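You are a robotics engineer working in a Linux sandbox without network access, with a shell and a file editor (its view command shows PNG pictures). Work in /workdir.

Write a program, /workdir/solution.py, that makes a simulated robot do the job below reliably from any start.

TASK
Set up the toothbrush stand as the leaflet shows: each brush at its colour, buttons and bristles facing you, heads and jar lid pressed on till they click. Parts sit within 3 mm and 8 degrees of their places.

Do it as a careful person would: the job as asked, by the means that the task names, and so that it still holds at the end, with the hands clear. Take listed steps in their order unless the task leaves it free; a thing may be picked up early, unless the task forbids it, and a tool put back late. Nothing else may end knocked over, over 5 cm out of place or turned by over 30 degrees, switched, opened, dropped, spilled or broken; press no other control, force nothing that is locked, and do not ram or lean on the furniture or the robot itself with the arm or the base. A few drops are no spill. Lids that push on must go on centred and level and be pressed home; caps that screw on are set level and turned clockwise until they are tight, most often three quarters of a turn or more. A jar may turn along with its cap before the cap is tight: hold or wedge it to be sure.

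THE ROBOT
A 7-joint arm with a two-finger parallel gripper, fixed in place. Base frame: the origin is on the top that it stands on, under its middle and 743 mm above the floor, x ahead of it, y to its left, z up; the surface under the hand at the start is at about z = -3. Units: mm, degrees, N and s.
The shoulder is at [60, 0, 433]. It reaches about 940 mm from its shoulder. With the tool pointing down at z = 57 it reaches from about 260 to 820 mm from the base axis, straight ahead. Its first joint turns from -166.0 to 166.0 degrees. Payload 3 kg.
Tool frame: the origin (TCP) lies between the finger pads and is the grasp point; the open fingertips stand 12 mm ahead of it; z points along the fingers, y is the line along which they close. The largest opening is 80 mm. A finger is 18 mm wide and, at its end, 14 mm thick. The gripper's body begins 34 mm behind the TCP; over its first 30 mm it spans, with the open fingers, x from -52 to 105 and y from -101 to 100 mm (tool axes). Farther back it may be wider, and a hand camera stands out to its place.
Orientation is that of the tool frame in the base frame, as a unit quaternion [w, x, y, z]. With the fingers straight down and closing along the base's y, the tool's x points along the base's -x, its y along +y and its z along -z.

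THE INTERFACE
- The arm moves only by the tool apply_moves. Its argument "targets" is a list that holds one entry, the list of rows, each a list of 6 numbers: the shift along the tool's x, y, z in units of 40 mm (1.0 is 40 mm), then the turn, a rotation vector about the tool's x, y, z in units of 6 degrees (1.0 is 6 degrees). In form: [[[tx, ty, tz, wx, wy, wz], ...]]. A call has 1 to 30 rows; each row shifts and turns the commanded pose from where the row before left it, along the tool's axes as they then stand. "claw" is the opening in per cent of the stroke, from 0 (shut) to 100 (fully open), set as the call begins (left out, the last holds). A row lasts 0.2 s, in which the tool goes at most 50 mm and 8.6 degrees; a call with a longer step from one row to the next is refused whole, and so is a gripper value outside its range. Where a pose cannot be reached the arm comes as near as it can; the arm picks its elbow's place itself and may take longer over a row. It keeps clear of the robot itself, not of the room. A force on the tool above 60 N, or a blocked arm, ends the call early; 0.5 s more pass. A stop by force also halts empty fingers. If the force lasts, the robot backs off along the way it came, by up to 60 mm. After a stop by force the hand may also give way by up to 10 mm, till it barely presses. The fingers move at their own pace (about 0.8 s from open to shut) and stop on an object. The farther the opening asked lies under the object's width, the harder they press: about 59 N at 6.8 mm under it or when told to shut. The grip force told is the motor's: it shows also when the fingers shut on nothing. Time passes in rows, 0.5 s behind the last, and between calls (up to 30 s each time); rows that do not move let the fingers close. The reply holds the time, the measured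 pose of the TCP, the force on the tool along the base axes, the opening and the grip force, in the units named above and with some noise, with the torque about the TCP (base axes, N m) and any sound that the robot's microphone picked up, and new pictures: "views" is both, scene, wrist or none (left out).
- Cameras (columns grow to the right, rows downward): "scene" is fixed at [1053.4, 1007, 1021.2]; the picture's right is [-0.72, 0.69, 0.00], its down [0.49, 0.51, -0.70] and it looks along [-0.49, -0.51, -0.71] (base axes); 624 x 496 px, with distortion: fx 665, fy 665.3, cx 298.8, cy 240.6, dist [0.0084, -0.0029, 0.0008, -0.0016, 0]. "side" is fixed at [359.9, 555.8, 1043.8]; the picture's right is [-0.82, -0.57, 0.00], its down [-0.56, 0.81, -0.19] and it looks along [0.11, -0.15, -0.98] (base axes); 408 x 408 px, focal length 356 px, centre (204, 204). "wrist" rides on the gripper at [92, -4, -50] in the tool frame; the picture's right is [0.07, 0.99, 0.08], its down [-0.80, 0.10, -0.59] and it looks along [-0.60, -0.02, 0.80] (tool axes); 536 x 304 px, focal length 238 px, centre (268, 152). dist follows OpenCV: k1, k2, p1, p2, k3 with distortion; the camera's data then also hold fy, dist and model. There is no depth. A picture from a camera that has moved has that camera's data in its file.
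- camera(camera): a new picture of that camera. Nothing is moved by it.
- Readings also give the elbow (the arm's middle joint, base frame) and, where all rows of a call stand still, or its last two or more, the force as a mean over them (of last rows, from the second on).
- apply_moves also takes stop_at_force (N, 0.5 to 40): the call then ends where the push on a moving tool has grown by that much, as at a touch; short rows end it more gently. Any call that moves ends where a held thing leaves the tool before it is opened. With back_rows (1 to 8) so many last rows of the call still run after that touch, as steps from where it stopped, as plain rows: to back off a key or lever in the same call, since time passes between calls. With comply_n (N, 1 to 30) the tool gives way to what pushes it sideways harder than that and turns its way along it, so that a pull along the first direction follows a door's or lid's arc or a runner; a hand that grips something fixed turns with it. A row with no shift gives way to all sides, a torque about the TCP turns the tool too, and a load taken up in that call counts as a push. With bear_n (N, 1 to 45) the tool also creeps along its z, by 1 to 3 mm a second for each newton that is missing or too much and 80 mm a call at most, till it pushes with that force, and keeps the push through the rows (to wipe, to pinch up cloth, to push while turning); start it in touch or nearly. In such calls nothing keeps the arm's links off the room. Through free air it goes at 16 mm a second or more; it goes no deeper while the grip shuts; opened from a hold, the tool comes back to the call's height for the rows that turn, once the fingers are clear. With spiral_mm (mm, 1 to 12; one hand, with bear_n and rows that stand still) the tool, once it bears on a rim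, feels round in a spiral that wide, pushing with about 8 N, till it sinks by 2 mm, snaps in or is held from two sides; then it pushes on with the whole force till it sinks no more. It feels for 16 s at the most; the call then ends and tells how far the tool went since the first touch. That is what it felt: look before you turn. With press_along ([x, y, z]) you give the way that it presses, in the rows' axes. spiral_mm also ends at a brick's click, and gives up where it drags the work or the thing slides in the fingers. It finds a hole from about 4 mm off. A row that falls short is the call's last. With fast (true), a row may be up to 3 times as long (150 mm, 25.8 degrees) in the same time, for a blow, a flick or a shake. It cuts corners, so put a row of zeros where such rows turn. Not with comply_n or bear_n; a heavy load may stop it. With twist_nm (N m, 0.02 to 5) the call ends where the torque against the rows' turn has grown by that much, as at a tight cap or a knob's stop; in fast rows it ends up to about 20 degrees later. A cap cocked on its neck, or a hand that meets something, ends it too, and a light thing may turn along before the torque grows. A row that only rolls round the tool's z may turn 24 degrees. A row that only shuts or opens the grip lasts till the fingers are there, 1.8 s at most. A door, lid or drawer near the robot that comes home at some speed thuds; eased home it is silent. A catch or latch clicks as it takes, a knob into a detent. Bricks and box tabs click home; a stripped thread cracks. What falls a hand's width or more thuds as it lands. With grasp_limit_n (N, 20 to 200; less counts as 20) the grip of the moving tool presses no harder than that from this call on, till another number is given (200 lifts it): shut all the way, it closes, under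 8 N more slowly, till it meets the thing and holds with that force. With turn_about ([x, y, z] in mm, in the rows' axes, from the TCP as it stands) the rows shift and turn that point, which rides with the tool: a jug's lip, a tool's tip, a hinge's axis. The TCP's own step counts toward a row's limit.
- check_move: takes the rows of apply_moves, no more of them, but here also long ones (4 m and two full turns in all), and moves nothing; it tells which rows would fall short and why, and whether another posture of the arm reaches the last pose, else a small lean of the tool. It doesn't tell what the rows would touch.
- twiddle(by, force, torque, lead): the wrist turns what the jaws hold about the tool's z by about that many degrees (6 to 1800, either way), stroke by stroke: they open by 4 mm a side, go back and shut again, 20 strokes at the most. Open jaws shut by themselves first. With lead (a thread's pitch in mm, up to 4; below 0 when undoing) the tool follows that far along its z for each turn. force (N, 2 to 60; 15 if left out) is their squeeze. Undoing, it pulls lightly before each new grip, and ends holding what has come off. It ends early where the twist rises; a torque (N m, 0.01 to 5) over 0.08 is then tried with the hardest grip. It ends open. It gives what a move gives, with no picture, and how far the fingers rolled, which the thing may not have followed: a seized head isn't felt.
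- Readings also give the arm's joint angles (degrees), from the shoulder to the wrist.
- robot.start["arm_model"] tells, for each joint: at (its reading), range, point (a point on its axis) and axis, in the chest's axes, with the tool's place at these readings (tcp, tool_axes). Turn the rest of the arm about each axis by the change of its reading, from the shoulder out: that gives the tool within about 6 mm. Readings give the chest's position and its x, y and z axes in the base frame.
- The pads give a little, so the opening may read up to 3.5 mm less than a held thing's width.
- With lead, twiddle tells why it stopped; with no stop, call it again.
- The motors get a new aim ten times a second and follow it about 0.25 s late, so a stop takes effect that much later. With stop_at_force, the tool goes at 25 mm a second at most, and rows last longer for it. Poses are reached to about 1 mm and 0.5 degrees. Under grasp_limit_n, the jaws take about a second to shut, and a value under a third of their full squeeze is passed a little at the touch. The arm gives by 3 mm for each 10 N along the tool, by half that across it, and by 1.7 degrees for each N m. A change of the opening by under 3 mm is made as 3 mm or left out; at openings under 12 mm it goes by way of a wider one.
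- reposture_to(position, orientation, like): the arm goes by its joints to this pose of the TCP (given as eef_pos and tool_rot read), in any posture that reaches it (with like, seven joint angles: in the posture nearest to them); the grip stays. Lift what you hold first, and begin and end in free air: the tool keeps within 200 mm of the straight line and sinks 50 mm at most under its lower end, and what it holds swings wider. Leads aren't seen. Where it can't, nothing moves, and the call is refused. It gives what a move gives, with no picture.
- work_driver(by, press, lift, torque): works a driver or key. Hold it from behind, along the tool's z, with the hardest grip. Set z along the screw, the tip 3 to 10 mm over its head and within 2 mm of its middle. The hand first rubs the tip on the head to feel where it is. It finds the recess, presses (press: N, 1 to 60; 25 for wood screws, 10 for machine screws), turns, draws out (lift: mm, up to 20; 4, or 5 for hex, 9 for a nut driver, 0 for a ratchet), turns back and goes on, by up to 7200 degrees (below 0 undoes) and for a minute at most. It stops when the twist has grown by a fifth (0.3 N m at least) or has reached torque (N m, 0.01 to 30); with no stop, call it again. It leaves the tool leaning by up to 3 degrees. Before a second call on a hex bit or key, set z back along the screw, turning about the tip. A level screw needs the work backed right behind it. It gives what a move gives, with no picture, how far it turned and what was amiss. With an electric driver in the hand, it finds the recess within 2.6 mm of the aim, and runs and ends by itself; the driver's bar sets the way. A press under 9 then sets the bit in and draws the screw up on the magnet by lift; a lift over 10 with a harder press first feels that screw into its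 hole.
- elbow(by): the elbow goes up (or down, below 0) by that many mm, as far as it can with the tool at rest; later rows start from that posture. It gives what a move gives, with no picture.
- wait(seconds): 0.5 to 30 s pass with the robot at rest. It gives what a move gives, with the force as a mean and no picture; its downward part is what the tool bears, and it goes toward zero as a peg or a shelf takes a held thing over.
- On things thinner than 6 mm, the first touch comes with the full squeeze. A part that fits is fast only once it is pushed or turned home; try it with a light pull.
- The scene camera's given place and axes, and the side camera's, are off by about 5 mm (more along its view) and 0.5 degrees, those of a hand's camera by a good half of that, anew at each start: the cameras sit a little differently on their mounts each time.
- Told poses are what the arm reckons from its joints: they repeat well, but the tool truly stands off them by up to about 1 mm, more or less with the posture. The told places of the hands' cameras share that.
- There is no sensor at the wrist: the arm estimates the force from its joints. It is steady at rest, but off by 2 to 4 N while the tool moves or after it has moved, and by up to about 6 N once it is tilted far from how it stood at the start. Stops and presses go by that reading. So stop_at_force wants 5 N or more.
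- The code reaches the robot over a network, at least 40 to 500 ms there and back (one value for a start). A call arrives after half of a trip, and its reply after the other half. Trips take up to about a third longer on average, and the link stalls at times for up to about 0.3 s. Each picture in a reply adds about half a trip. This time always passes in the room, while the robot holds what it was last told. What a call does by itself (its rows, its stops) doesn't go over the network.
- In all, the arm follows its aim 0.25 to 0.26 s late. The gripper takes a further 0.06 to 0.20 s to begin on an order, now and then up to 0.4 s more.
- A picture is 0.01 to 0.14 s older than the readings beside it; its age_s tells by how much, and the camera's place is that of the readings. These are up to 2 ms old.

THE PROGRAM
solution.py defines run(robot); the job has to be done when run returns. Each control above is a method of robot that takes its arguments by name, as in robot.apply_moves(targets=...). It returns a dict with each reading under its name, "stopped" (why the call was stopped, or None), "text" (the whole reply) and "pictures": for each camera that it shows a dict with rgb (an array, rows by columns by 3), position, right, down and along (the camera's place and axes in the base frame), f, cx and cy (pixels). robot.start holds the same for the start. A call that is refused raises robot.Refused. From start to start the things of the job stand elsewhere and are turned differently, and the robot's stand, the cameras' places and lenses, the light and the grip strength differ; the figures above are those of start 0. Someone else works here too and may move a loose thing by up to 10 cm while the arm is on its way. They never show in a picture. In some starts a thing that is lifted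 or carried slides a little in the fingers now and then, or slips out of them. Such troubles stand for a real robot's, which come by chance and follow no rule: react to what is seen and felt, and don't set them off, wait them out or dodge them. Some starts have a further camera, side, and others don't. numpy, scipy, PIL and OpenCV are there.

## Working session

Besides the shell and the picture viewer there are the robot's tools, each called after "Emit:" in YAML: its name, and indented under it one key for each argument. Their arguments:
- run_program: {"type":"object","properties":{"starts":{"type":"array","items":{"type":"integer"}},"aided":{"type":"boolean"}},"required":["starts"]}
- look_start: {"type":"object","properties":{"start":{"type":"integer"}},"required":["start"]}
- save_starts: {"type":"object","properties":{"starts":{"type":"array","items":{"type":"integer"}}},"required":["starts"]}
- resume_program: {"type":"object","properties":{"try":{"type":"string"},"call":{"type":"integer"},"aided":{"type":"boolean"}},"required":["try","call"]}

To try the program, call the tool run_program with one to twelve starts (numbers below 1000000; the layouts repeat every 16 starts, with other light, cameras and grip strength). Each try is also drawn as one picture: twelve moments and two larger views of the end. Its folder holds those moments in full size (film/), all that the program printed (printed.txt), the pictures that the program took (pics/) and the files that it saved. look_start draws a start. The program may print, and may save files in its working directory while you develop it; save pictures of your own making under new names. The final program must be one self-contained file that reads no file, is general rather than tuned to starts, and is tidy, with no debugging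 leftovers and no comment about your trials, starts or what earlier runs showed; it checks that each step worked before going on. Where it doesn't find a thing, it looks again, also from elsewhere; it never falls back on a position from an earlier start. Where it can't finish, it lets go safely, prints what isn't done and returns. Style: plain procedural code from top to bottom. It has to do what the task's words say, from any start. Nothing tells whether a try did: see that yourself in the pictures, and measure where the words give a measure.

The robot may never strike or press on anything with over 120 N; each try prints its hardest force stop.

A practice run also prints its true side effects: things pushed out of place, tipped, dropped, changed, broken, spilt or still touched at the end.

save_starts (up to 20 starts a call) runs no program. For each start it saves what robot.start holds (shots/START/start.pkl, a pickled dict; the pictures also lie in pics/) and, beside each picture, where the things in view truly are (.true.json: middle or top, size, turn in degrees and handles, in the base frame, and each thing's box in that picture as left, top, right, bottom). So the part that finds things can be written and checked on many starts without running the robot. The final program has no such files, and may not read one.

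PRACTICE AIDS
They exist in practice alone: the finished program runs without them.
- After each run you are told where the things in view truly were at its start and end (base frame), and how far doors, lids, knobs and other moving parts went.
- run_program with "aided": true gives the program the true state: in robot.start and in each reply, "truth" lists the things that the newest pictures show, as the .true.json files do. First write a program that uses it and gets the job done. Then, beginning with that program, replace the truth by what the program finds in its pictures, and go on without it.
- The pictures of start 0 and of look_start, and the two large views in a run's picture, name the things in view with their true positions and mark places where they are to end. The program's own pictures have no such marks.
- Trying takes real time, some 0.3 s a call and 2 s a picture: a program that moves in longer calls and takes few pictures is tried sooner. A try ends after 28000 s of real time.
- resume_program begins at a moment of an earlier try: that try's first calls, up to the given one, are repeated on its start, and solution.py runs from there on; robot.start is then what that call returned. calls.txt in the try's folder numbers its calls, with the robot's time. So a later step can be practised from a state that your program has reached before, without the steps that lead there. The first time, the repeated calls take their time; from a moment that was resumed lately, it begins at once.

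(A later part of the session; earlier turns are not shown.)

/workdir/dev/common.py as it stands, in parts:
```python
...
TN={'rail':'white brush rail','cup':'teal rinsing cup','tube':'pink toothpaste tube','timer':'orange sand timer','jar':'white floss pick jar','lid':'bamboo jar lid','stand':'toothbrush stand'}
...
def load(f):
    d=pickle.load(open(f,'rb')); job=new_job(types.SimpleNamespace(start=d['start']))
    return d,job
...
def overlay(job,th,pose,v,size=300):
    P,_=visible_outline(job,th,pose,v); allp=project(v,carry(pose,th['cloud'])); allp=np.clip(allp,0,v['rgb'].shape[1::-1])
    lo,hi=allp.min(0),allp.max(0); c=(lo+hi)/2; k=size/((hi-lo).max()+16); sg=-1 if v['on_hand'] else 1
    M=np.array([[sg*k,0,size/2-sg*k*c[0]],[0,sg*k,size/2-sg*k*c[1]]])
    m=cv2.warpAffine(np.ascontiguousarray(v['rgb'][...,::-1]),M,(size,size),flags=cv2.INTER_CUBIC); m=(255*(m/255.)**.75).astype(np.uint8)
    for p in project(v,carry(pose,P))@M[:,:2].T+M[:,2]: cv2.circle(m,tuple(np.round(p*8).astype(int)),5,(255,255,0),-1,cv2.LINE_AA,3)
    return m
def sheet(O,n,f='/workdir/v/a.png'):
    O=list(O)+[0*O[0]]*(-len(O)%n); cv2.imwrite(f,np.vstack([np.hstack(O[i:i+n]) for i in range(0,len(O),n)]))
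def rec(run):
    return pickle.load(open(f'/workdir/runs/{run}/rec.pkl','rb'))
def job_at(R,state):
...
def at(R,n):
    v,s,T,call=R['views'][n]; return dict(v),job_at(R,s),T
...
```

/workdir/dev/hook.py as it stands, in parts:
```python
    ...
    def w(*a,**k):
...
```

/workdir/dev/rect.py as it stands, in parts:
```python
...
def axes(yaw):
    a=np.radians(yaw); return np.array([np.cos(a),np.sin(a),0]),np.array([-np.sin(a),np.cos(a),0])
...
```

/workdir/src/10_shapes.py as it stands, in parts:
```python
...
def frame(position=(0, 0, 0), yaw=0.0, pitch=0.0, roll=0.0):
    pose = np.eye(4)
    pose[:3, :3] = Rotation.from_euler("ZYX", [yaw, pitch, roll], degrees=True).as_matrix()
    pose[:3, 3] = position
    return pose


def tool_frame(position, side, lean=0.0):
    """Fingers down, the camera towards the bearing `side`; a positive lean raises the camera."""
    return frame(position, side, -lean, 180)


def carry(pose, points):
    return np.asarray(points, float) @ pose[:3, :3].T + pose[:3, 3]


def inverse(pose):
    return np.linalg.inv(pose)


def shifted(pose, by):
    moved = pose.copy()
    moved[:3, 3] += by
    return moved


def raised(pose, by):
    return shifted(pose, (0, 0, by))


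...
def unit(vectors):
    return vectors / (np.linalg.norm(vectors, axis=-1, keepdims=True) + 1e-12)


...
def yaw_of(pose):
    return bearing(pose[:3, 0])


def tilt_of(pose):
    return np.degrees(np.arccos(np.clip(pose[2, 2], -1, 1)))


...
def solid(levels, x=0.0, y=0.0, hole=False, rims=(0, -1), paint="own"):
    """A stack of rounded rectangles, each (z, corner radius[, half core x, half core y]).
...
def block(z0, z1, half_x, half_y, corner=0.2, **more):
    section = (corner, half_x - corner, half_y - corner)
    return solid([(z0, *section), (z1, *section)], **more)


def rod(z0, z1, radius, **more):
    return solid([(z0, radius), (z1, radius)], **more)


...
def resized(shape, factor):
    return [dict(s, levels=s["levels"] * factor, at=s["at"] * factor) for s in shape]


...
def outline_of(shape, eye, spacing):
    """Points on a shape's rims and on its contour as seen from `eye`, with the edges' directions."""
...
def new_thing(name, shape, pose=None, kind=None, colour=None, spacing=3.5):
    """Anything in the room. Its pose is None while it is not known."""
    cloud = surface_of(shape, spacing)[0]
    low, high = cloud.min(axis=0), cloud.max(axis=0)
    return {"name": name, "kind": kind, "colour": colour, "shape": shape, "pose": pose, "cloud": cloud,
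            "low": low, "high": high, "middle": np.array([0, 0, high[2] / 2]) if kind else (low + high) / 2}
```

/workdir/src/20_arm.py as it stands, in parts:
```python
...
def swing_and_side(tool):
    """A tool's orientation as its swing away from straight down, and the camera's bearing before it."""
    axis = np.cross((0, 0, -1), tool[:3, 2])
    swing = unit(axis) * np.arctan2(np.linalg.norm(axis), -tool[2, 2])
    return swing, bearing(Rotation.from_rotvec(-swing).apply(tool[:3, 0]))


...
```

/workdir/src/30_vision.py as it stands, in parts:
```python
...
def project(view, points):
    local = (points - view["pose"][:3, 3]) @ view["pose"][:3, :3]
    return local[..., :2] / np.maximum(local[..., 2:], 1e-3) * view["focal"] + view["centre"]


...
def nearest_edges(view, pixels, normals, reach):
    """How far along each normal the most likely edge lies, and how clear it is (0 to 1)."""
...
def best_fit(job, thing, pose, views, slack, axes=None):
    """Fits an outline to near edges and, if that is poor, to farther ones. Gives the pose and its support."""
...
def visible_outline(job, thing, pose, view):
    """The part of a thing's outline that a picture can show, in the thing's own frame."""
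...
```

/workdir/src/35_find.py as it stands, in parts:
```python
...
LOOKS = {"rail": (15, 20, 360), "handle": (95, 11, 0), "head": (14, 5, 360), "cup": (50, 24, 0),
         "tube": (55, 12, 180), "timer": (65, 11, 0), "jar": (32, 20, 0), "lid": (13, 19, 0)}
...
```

View /workdir/v/a.png

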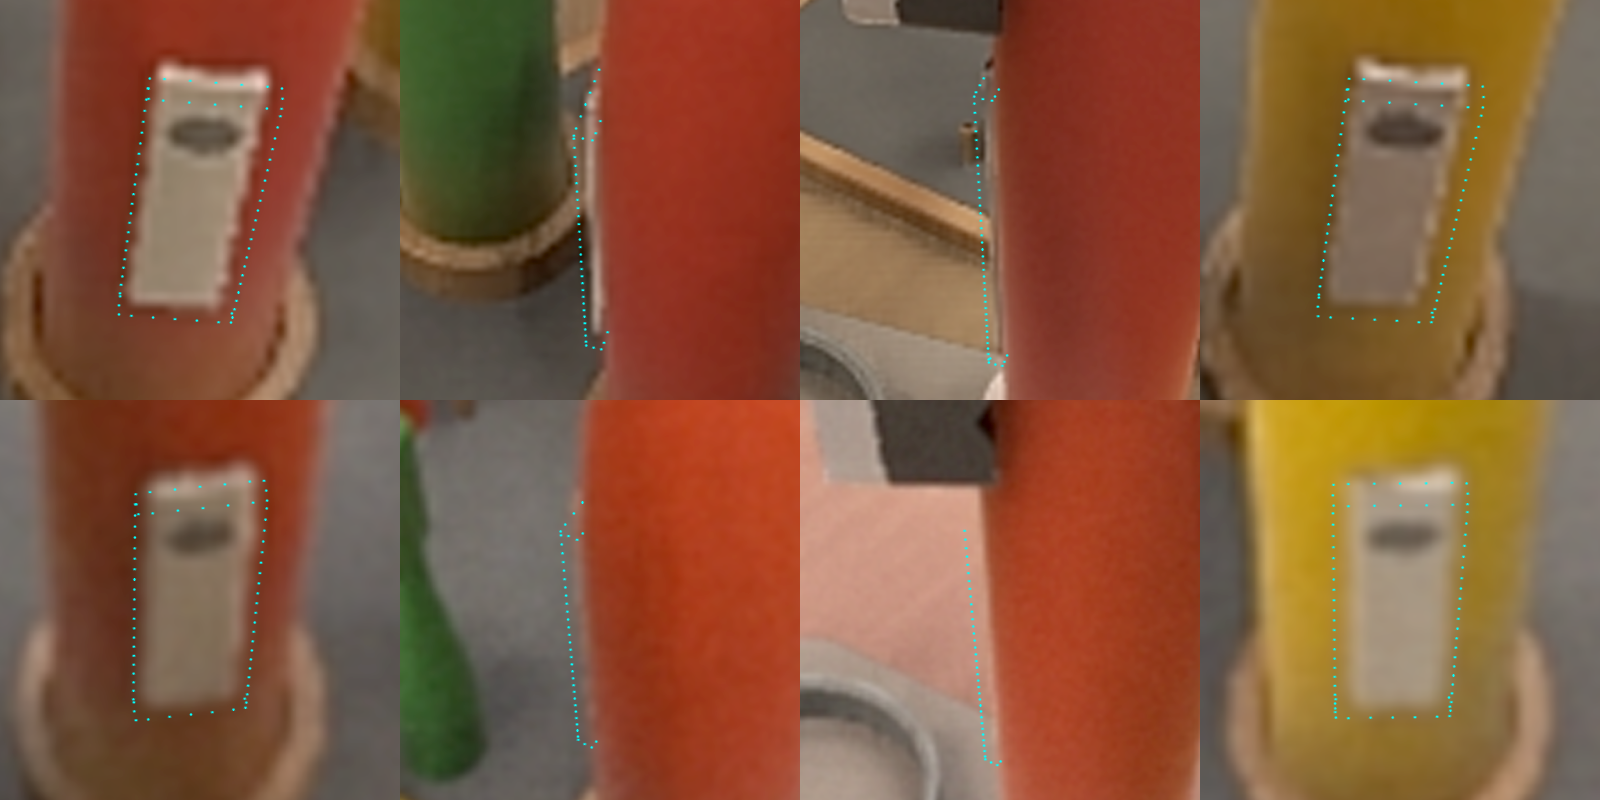

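```bash
cd /workdir && python - <<'E'
exec(open('/workdir/dev/common.py').read())
import re
for run in ('009_start0','009_start4'):
    R=rec(run); o=[]
    for n,(v,s,T,c) in enumerate(R['views']):
        if s['held']:
            v,job,T=at(R,n); p=job['held']; axes=tool_frame(job["tool"][:3, 3], swing_and_side(job["tool"])[1]); y=2*(LOOKS[p['kind']][2]>0)
            a,sa=best_fit(job,p,p['pose'],[v],(1,.5,.15,.5,.5,y),axes); b,sb=best_fit(job,p,p['pose'],[v],(1,.5,4,.5,3,y),axes)
            f=lambda q:(axes[:3,:3].T@(q[:3,3]-p['pose'][:3,3])).round(1)
            # pretend slide of 6mm
            c_,sc=best_fit(job,p,raised(p['pose'],6),[v],(1,.5,.15,.5,.5,y),axes); d,sd=best_fit(job,p,raised(p['pose'],6),[v],(1,.5,4,.5,3,y),axes)
            print(n,p['name'][-6:],f(a),'%.2f'%sa,f(b),'%.2f t%.1f'%(sb,tilt_of(b)),'| slid',f(c_),'%.2f'%sc,f(d),'%.2f'%sd)
E
```

```text
16 rail [-0.5  0.4 -0.2] 0.85 [-0.5  0.4 -0.2] 0.85 t0.3 | slid [-0.7 -2.5 -5.7] 0.34 [-0.5  0.4 -0.2] 0.85
20 handle [-0.2 -0.3 -0.1] 0.79 [ 0.1 -0.2 -1. ] 0.82 t0.4 | slid [ 2.5  0.1 -6. ] 0.98 [ 3.3  0.1 -7.5] 0.99
24 handle [ 0.1 -0.3 -0. ] 0.83 [ 0.1 -0.3 -0.3] 0.84 t0.0 | slid [ 3.  -0.8 -6. ] 0.98 [ 3.9 -0.8 -7.8] 0.98
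28 handle [-0.1  0.9 -0.1] 0.75 [ 0.2  0.8 -0.8] 0.77 t0.2 | slid [ 2.6  0.9 -6. ] 0.81 [ 2.8  0.9 -6.2] 0.82
33 handle [-0.1  0.8  0. ] 0.79 [-0.2  0.8  0.1] 0.78 t0.3 | slid [ 1.8  0.5 -6. ] 0.84 [ 2.8  0.4 -4.9] 0.91
37 d head [-0.2  1.5 -0.1] 0.84 [-0.2  1.5 -0.4] 0.83 t1.1 | slid [ 0.8  1.5 -6.1] 0.77 [ 2.4  1.4 -6.3] 0.87
41 w head [-0.1  0.4 -0. ] 0.72 [-0.1  0.4 -0.1] 0.74 t0.3 | slid [ 0.9  0.3 -6. ] 0.71 [ 3.7  0.2 -6.7] 0.76
45 n head [-0.1  0.3 -0.1] 0.79 [ 0.4  0.3 -0.7] 0.83 t0.1 | slid [-0.1  0.2 -6. ] 0.84 [ 1.9  0.3 -6. ] 0.83
49 e head [-0.2 -0.5 -0. ] 0.71 [-0.1 -0.5 -0.2] 0.72 t0.2 | slid [ 1.5 -0.2 -6. ] 0.76 [ 3.3 -0.3 -6.2] 0.82
53 cup [0.5 0.1 0. ] 0.80 [0.3 0.3 0.9] 0.81 t0.7 | slid [ 0.6 -0.1 -6. ] 0.66 [ 1.6  0.4 -2.9] 0.72
58 timer [-1.  -0.4 -0. ] 0.67 [-0.2 -0.4 -1.3] 0.85 t2.4 | slid [ 3.3 -0.2 -6. ] 0.58 [ 4.4 -0.1 -5.9] 0.63
64 lid [-0.9  0.1 -0.1] 0.55 [-0.1  0.  -1.1] 0.77 t1.1 | slid [ 3.6 -0.1 -5.9] 0.38 [-0.   0.  -1.2] 0.76
16 rail [0.2 0.1 0. ] 0.75 [0.2 0.1 0.1] 0.74 t0.4 | slid [ 0.1 -1.3 -6.3] 0.19 [0.2 0.1 0.1] 0.75
20 handle [ 0.4  0.2 -0.1] 0.87 [ 0.5  0.2 -0.6] 0.89 t0.2 | slid [ 2.8  0.5 -6. ] 0.90 [ 2.7  0.4 -5.3] 0.95
24 handle [ 0.3 -1.   0. ] 0.72 [ 0.2 -1.   0.1] 0.72 t0.5 | slid [-0.8 -0.6 -6. ] 0.75 [ 3.4 -1.2 -6.4] 0.92
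28 handle [-0.4  0.2 -0. ] 0.75 [-0.3  0.2 -0.3] 0.76 t0.2 | slid [ 2.   0.5 -6. ] 0.78 [ 1.9  0.4 -5.2] 0.84
32 handle [ 0.6  0.4 -0.1] 0.74 [ 0.9  0.5 -1.1] 0.84 t0.9 | slid [ 3.   0.8 -6. ] 0.96 [ 3.6  0.8 -7. ] 0.93
36 d head [0.6 1.1 0. ] 0.80 [ 0.9  1.1 -0.2] 0.81 t0.7 | slid [ 4.5  1.3 -5.8] 0.88 [ 4.9  1.3 -5.8] 0.73
40 w head [-0.6  1.2 -0. ] 0.60 [ 0.   1.2 -0.9] 0.62 t1.0 | slid [ 0.   0.7 -6. ] 0.72 [ 3.   1.2 -6. ] 0.85
44 n head [0.5 0.5 0. ] 0.77 [0.5 0.5 0.2] 0.76 t0.7 | slid [ 3.3  0.6 -5.8] 0.71 [ 5.2  0.7 -6. ] 0.71
48 e head [ 0.2 -0.4 -0. ] 0.66 [ 0.3 -0.4 -0.2] 0.69 t0.4 | slid [ 1.9 -0.5 -6. ] 0.79 [ 3.6 -0.4 -4.6] 0.97
52 cup [ 0.1 -0.4 -0. ] 0.66 [ 0.2 -0.4  0. ] 0.67 t0.6 | slid [ 0.9 -0.3 -6. ] 0.34 [ 2.1  0.1 -1.7] 0.52
58 timer [-0.2  0.2  0. ] 0.65 [ 0.1  0.3 -0.7] 0.78 t1.6 | slid [ 3.9  0.6 -5.9] 0.53 [ 2.5  0.5 -6.8] 0.55
62 jar [0.1 0.2 0.1] 0.86 [0.1 0.2 0.4] 0.92 t0.1 | slid [ 1.   0.5 -6. ] 0.66 [ 1.   0.3 -5.1] 0.68
66 lid [-0.4 -0.  -0.2] 0.65 [-0.6 -0.1 -0.2] 0.69 t1.9 | slid [ 0.1  0.  -6. ] 0.03 [ 2.3  0.  -4.7] 0.22
```

```bash
cd /workdir && python - <<'E'
exec(open('/workdir/dev/common.py').read())
O=[]
for run,L in (('009_start0',((20,'red handle'),(37,'red head'),(49,'blue head'),(36,'red head'),(48,'blue head'),(58,'timer'),(64,'lid'),(63,'lid'))),):
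  R=rec(run)
  for n,name in L:
    v,job,T=at(R,n); h=job['things'][name]
    pose,s=best_fit(job,h,h['pose'],[v],(1,1,.2,.3,.3,2*('head' in name)))
    O.append(overlay(job,h,pose,v,480))
sheet(O,4)
E
```

```text
(no output)
```

View /workdir/v/a.png

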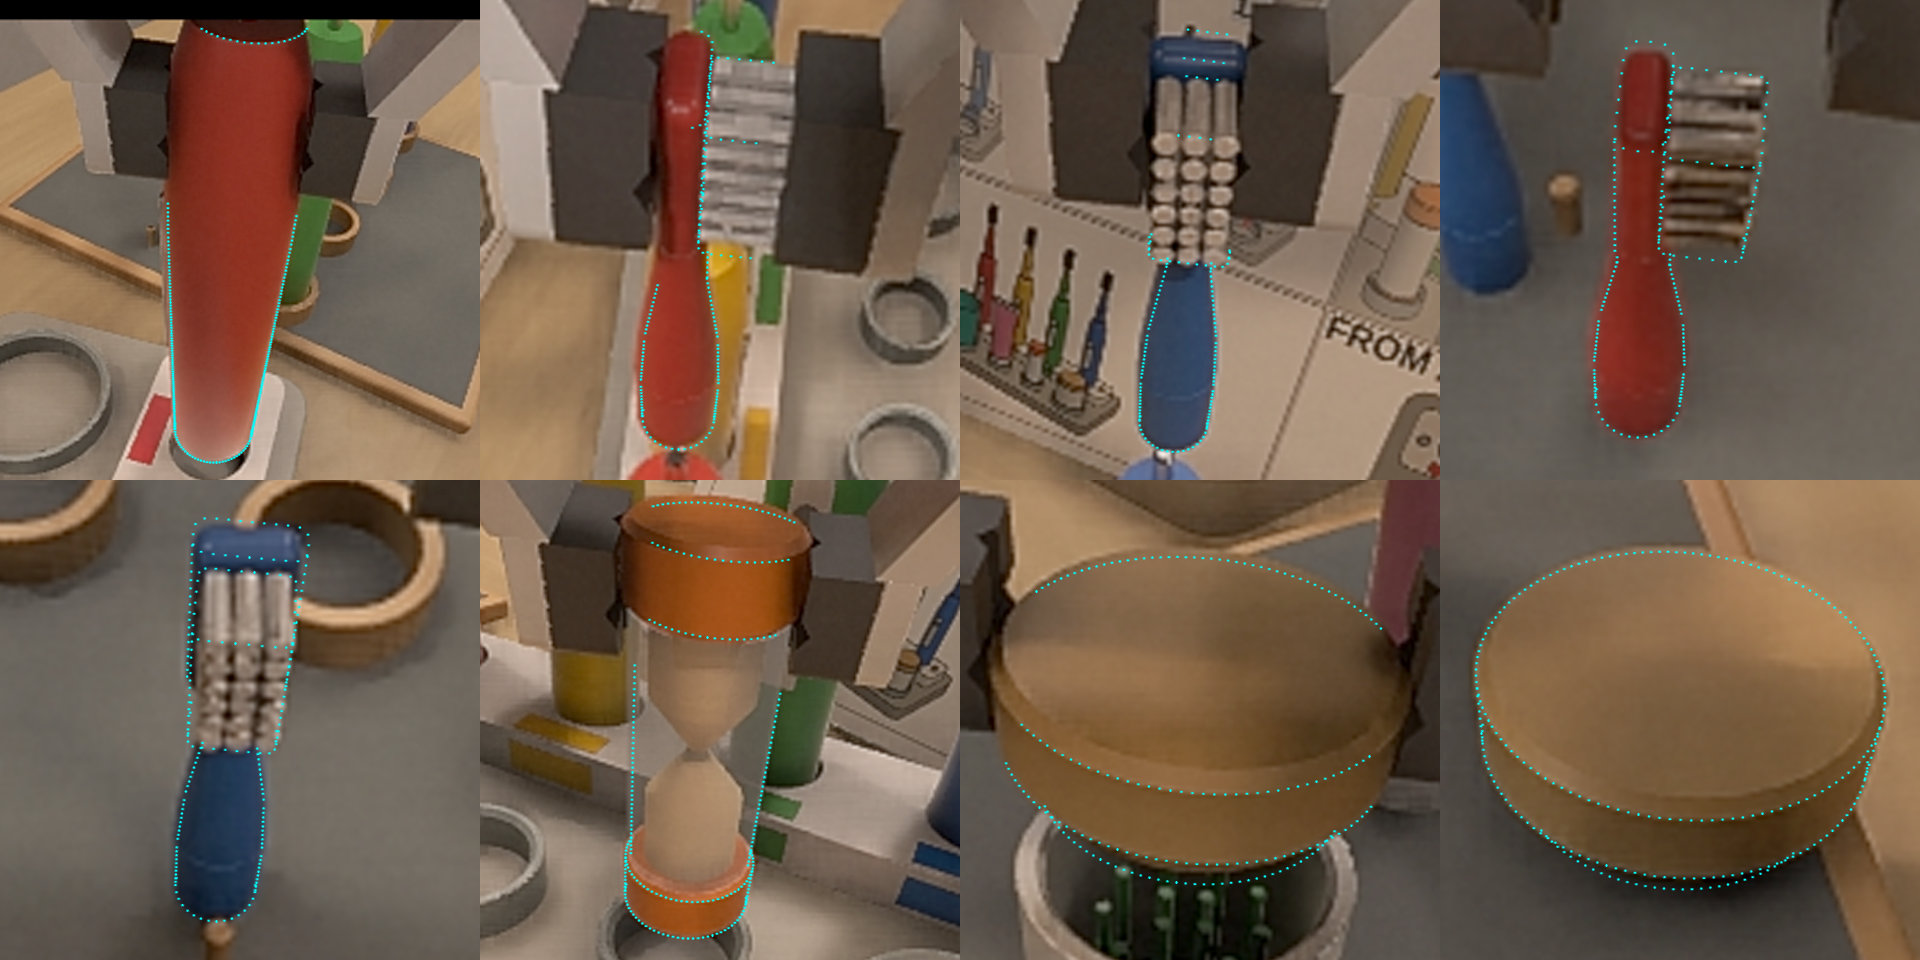

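```bash
cd /workdir && cat > dev/shapefit.py <<'E'
exec(open('/workdir/dev/common.py').read())
M={
'lid':(lambda p:[rod(0,p[0],17.5,rims=()),solid([(p[0],p[1]),(p[2]-p[3],p[1]),(p[2],p[1]-p[4])],rims=(0,1,2))],[5,21.1,13.6,1.3,1.3]),
'timer':(lambda p:[rod(0,p[0],p[1]),rod(p[0],p[2],p[4],rims=()),rod(p[2],p[3],p[1])],[10,12.4,58.8,68.6,11.4]),
'jar':(lambda p:[rod(0,p[0],p[1]),rod(4,p[0],p[2],hole=True,rims=(-1,))],[40.2,21.2,17.8]),
'cup':(lambda p:[solid([(0,p[0]),(p[1],p[2])]),solid([(4,21.4),(p[1],p[3])],hole=True,rims=(-1,))],[24.3,72.3,27.9,24.9]),
'handle':(lambda p:[solid([(0,p[0]),(40,p[1]),(80,p[2]),(95,p[3]),(110,p[4]),(p[5],p[6])]),rod(p[5],p[7],p[8],rims=(-1,))],[12.5,12.6,12.7,12.4,11.4,120.3,8.7,137.6,2.15]),
'head':(lambda p:[solid([(0,p[0]),(12,p[1]),(25,p[2]),(40,p[3]),(p[5]+1,p[4])],rims=(0,)),block(p[5],p[6],p[7],p[8],1.5,y=p[9],rims=(-1,)),block(p[10],p[11],p[12],p[13],1.0,y=p[9]-p[8]-p[13])],[6,6,5.2,3,2.6,51,73,5.5,2.2,.5,53,71,4.7,4.3]),
'tube':(lambda p:[rod(0,p[0],p[1]),solid([(p[0],p[2],0),(60,p[3],p[4]),(p[5],p[6],p[7])],rims=(-1,)),block(p[5],p[8],p[9],1.1,rims=(-1,))],[18.6,14.5,14,8.6,9,101.3,1.3,19.3,107.8,21.4]),
'rail':(lambda p:[block(0,p[0],p[1],p[2],8.1)]+[rod(0,p[0],p[3],x=x*p[4],y=p[9],hole=True,rims=(-1,)) for x in(-1,1)]+[rod(0,p[0],p[5],x=x*p[6],y=p[7],hole=True,rims=(-1,)) for x in(-3,-1,1,3)]+[block(p[0]-1,p[0]+.2,p[10],p[11],x=x*p[6],y=p[8],rims=(-1,)) for x in(-3,-1,1,3)],[15.2,122.5,24.1,4.2,112,13.7,29,2.9,-17.8,0,13.4,4.3]),
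'stand':(lambda p:[block(0,p[0],134.6,p[1],15.7)]+[r for k in range(4) for r in(rod(p[0],p[2],p[8+k]+p[12],x=p[4+k],y=p[3]),rod(p[0],p[2],p[8+k],x=p[4+k],y=p[3],hole=True))]+[rod(p[0],p[13],p[14],x=x*p[15],y=p[16]) for x in(-1,1)],[16.4,69.9,26.5,-31.9,-92,-24,30.5,91.8,25.9,15.6,13.6,22.3,2.4,37.5,3.8,112,35.7]),
}
def instances(kind,runs):
    I=[]
    for run in runs:
        R=rec(run); N=len(R['views']); jobs={}
        names=[n for n in TN if n.endswith(kind)]
        first=next(n for n in range(N) if R['views'][n][1]['held'])-2
        for name in names:
            groups={}
            for n in range(6,N):
                v,s,T,_=R['views'][n]
                if not v['on_hand'] or s['held']==name: continue
                m=max(n,first); s=R['views'][m][1]; T=R['views'][m][2]; t=s['things'][name]
                if t['pose'] is None: continue
                px=project(v,carry(t['pose'],(0,0,20))); 
                if not(0<px[0]<536 and 0<px[1]<304) or np.linalg.norm(v['pose'][:3,3]-t['pose'][:3,3])>400: continue
                if m not in jobs: jobs[m]=job_at(R,s)
                v=dict(v,pose=v['told']@s['camera_error']); groups.setdefault(bool(t.get('placed')),[]).append([v,jobs[m],t['pose'],T[TN[name]]['foot_top_z'][0]])
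            for g in groups.values():
                g=sorted(g,key=lambda e:np.linalg.norm(e[0]['pose'][:3,3]-e[2][:3,3]))[:(14 if kind in('stand','rail') else 6)]
                if len(g)>2: I.append(dict(name=name,g=g,z=g[0][3],pose=frame((*g[0][2][:2,3],g[0][3]),yaw_of(g[0][2])),off=np.array([np.r_[e[2][:2,3]-g[0][2][:2,3],0] for e in g])*(kind in('stand','rail'))))
    return I
def fit(kind,runs):
    fn,p=M[kind]; p=np.array(p,float); p0=p.copy(); I=instances(kind,runs); K=len(p)
    for reach in (4,3,2,2,1.5,1.5):
        H=np.eye(K)/1.5**2; b=(p0-p)/1.5**2; back=[]; sup=[]
        for ins in I:
            n=len(ins['g']); size=ins['g'][0][1]['size']; th=new_thing(ins['name'],resized(fn(p),size),None,kind,spacing=8); A=[];r=[];w=[]
            for k,(v,job,_,_) in enumerate(ins['g']):
                pose=shifted(ins['pose'],ins['off'][k]); P,D=visible_outline(job,th,pose,v)
                if len(P)<6: continue
                px=project(v,carry(pose,P)); nm=unit(project(v,carry(pose,P+.1*D))-px)[:,::-1]*(1,-1); o,wt=nearest_edges(v,px,nm,reach); J=np.zeros((len(P),K+4+2*n)); eye=carry(inverse(pose),v['pose'][:3,3]); U=unit(D)
                def near(q):
                    Q,E=outline_of(resized(fn(q),size),eye,.5); i=KDTree(np.c_[Q,2*np.abs(unit(E))]).query(np.c_[P,2*np.abs(U)])[1]; d=Q[i]-P; return d-(d*U).sum(1)[:,None]*U
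                d0=near(p)
                for j in range(K): J[:,j]=((project(v,carry(pose,P+np.clip(near(p+.15*np.eye(K)[j])-d0,-.6,.6)))-px)*nm).sum(1)/.15
                for j in range(3): J[:,K+j]=((project(v,carry(pose,P)+.1*np.eye(3)[j])-px)*nm).sum(1)*10
                J[:,K+3]=((project(v,carry(pose@frame(yaw=.1),P))-px)*nm).sum(1)*10*(kind in('head','tube','rail','stand')); J[:,K+4+2*k:K+6+2*k]=J[:,K:K+2]
                A.append(J); r.append(o); w.append(wt/(1+(o/(.4*reach))**2)); sup.append(np.mean(np.minimum(3*wt,1)*(abs(o)<.7)))
            if not A: continue
            A=np.vstack(A); r=np.concatenate(r); w=np.concatenate(w); G=A.T@(A*w[:,None]); g=A.T@(w*r)
            pr=np.r_[np.zeros(K),.01,.01,1/.15**2,.01,np.full(2*n,1/.25**2)]; G+=np.diag(pr); g+=pr*np.r_[np.zeros(K+2),ins['z']-ins['pose'][2,3],0,-ins['off'][:,:2].ravel()]
            S=np.linalg.inv(G[K:,K:]); H+=G[:K,:K]-G[:K,K:]@S@G[K:,:K]; b+=g[:K]-G[:K,K:]@S@g[K:]; back.append((ins,S,G[K:,:K],g[K:]))
        d=np.linalg.solve(H,b)*(reach<4); p+=d
        for ins,S,C,g in back:
            e=S@(g-C@d); ins['pose']=shifted(ins['pose']@frame(yaw=e[3]),e[:3]); ins['off'][:,:2]+=e[4:].reshape(-1,2)
    print(kind,len(I),'sup %.2f'%np.mean(sup),p.round(2).tolist(),'dz %.2f'%np.mean([i['pose'][2,3]-i['z'] for i in I]),flush=True)
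for kind in sys.argv[1].split(','): fit(kind,sys.argv[2:])
E
(python dev/shapefit.py lid,timer,jar,cup,tube,rail,stand 009_start0 009_start4 > /tmp/a.txt 2>&1 & python dev/shapefit.py handle,head 009_start0 009_start4 > /tmp/b.txt 2>&1; wait; cat /tmp/a.txt /tmp/b.txt)
python - <<'E'
import json,glob,numpy as np,collections
D=collections.defaultdict(list)
for d in glob.glob('/workdir/shots/*'):
    T={}
    for g in glob.glob(d+'/pics/*.true.json'):
        j=json.load(open(g))
        for t in (j if isinstance(j,list) else j['things']): T[t['name']]=t
    if not T: continue
    k=max(T['toothbrush stand']['size'])/269.2
    for n,t in T.items(): D[n.split()[-1]].append(np.array(t['size'])/k)
for n,v in D.items(): print(n,np.mean(v,0).round(1),end='; ')
E
```

```text
lid 2 sup 0.81 [4.98, 21.15, 14.63, 1.58, 1.35] dz 0.01
timer 3 sup 0.84 [9.13, 12.47, 58.18, 67.43, 11.85] dz 0.03
jar 3 sup 0.81 [39.15, 21.24, 17.64] dz 0.17
cup 4 sup 0.85 [24.41, 72.05, 27.81, 24.86] dz 0.03
tube 2 sup 0.81 [17.39, 14.51, 14.49, 9.51, 7.43, 100.41, 1.35, 20.08, 107.22, 21.33] dz 0.16
rail 4 sup 0.95 [14.86, 122.48, 24.06, 4.38, 111.95, 13.75, 28.95, 2.9, -17.89, 0.04, 13.49, 4.32] dz -0.29
stand 2 sup 0.74 [15.66, 69.76, 26.51, -31.64, -91.93, -24.07, 30.87, 91.86, 26.06, 15.44, 13.49, 22.21, 2.41, 36.35, 3.85, 112.02, 35.74] dz -0.03
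handle 16 sup 0.79 [13.11, 12.85, 12.97, 12.7, 11.4, 120.02, 8.73, 136.45, 2.06] dz 0.00
head 14 sup 0.73 [6.25, 6.3, 5.68, 3.37, 2.82, 51.05, 71.9, 4.98, 2.24, -0.01, 53.16, 70.41, 4.15, 4.2] dz -0.01
stand [269.2 140.3  38.5]; rail [244.2  48.   15.3]; handle [ 26.   26.  137.6]; head [12.7 16.9 73. ]; cup [55.7 54.4 72.1]; tube [ 42.1  28.9 107.6]; timer [25.  25.  69.1]; jar [42.1 42.1 40.3]; lid [42.1 42.1 15.3]; leaflet [421.3 193.6 265.8]; board [216.5 262.5  16.3]; 
```

```bash
cd /workdir && python - <<'E'
s=open('dev/shapefit.py').read()
s=s.replace("p=np.array(p,float); p0=p.copy();","p=np.array(p,float); ti,tv=TOP[kind]; p[ti]=tv; p0=p.copy();").replace("back=[]; sup=[]","back=[]; sup=[]; H[ti,ti]+=1e7").replace("1/.15**2","1/3**2").replace("def instances","TOP=dict(lid=(2,15.1),timer=(3,68.8),jar=(0,40.1),cup=(1,72.1),handle=(7,137.4),head=(6,72.8),tube=(8,107.5),rail=(0,15.1),stand=(13,38.1))\ndef instances").replace("(4,3,2,2,1.5,1.5)","(4,4,3,2,2,1.5,1.5,1.5)")
open('dev/shapefit.py','w').write(s)
E
(python dev/shapefit.py lid,timer,jar,cup,tube,rail,stand 009_start0 009_start4 > /tmp/a.txt 2>&1 & python dev/shapefit.py handle,head 009_start0 009_start4 > /tmp/b.txt 2>&1; wait; cat /tmp/a.txt /tmp/b.txt)
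```

```text
lid 2 sup 0.82 [5.46, 21.16, 15.1, 1.58, 1.36] dz -0.48
timer 3 sup 0.84 [10.4, 12.46, 59.47, 68.8, 11.86] dz -1.37
jar 3 sup 0.77 [40.1, 21.2, 17.6] dz -0.66
cup 4 sup 0.86 [24.45, 72.1, 27.86, 24.89] dz -0.22
tube 2 sup 0.78 [19.14, 14.51, 14.54, 9.49, 7.41, 100.76, 1.37, 19.98, 107.5, 21.27] dz 0.31
rail 4 sup 0.95 [15.1, 122.52, 24.06, 4.38, 112.0, 13.76, 28.97, 2.9, -17.9, 0.04, 13.49, 4.33] dz -0.59
stand 2 sup 0.74 [16.21, 69.76, 27.05, -31.66, -91.94, -24.07, 30.89, 91.83, 26.05, 15.41, 13.46, 22.18, 2.45, 38.1, 3.79, 112.02, 35.71] dz -0.59
handle 16 sup 0.80 [13.11, 12.86, 12.95, 12.77, 11.48, 120.89, 8.73, 137.4, 2.07] dz -1.09
head 14 sup 0.75 [6.09, 6.33, 5.76, 3.48, 2.78, 51.06, 72.8, 4.99, 2.25, -0.02, 54.03, 71.28, 4.16, 4.21] dz -0.84
```

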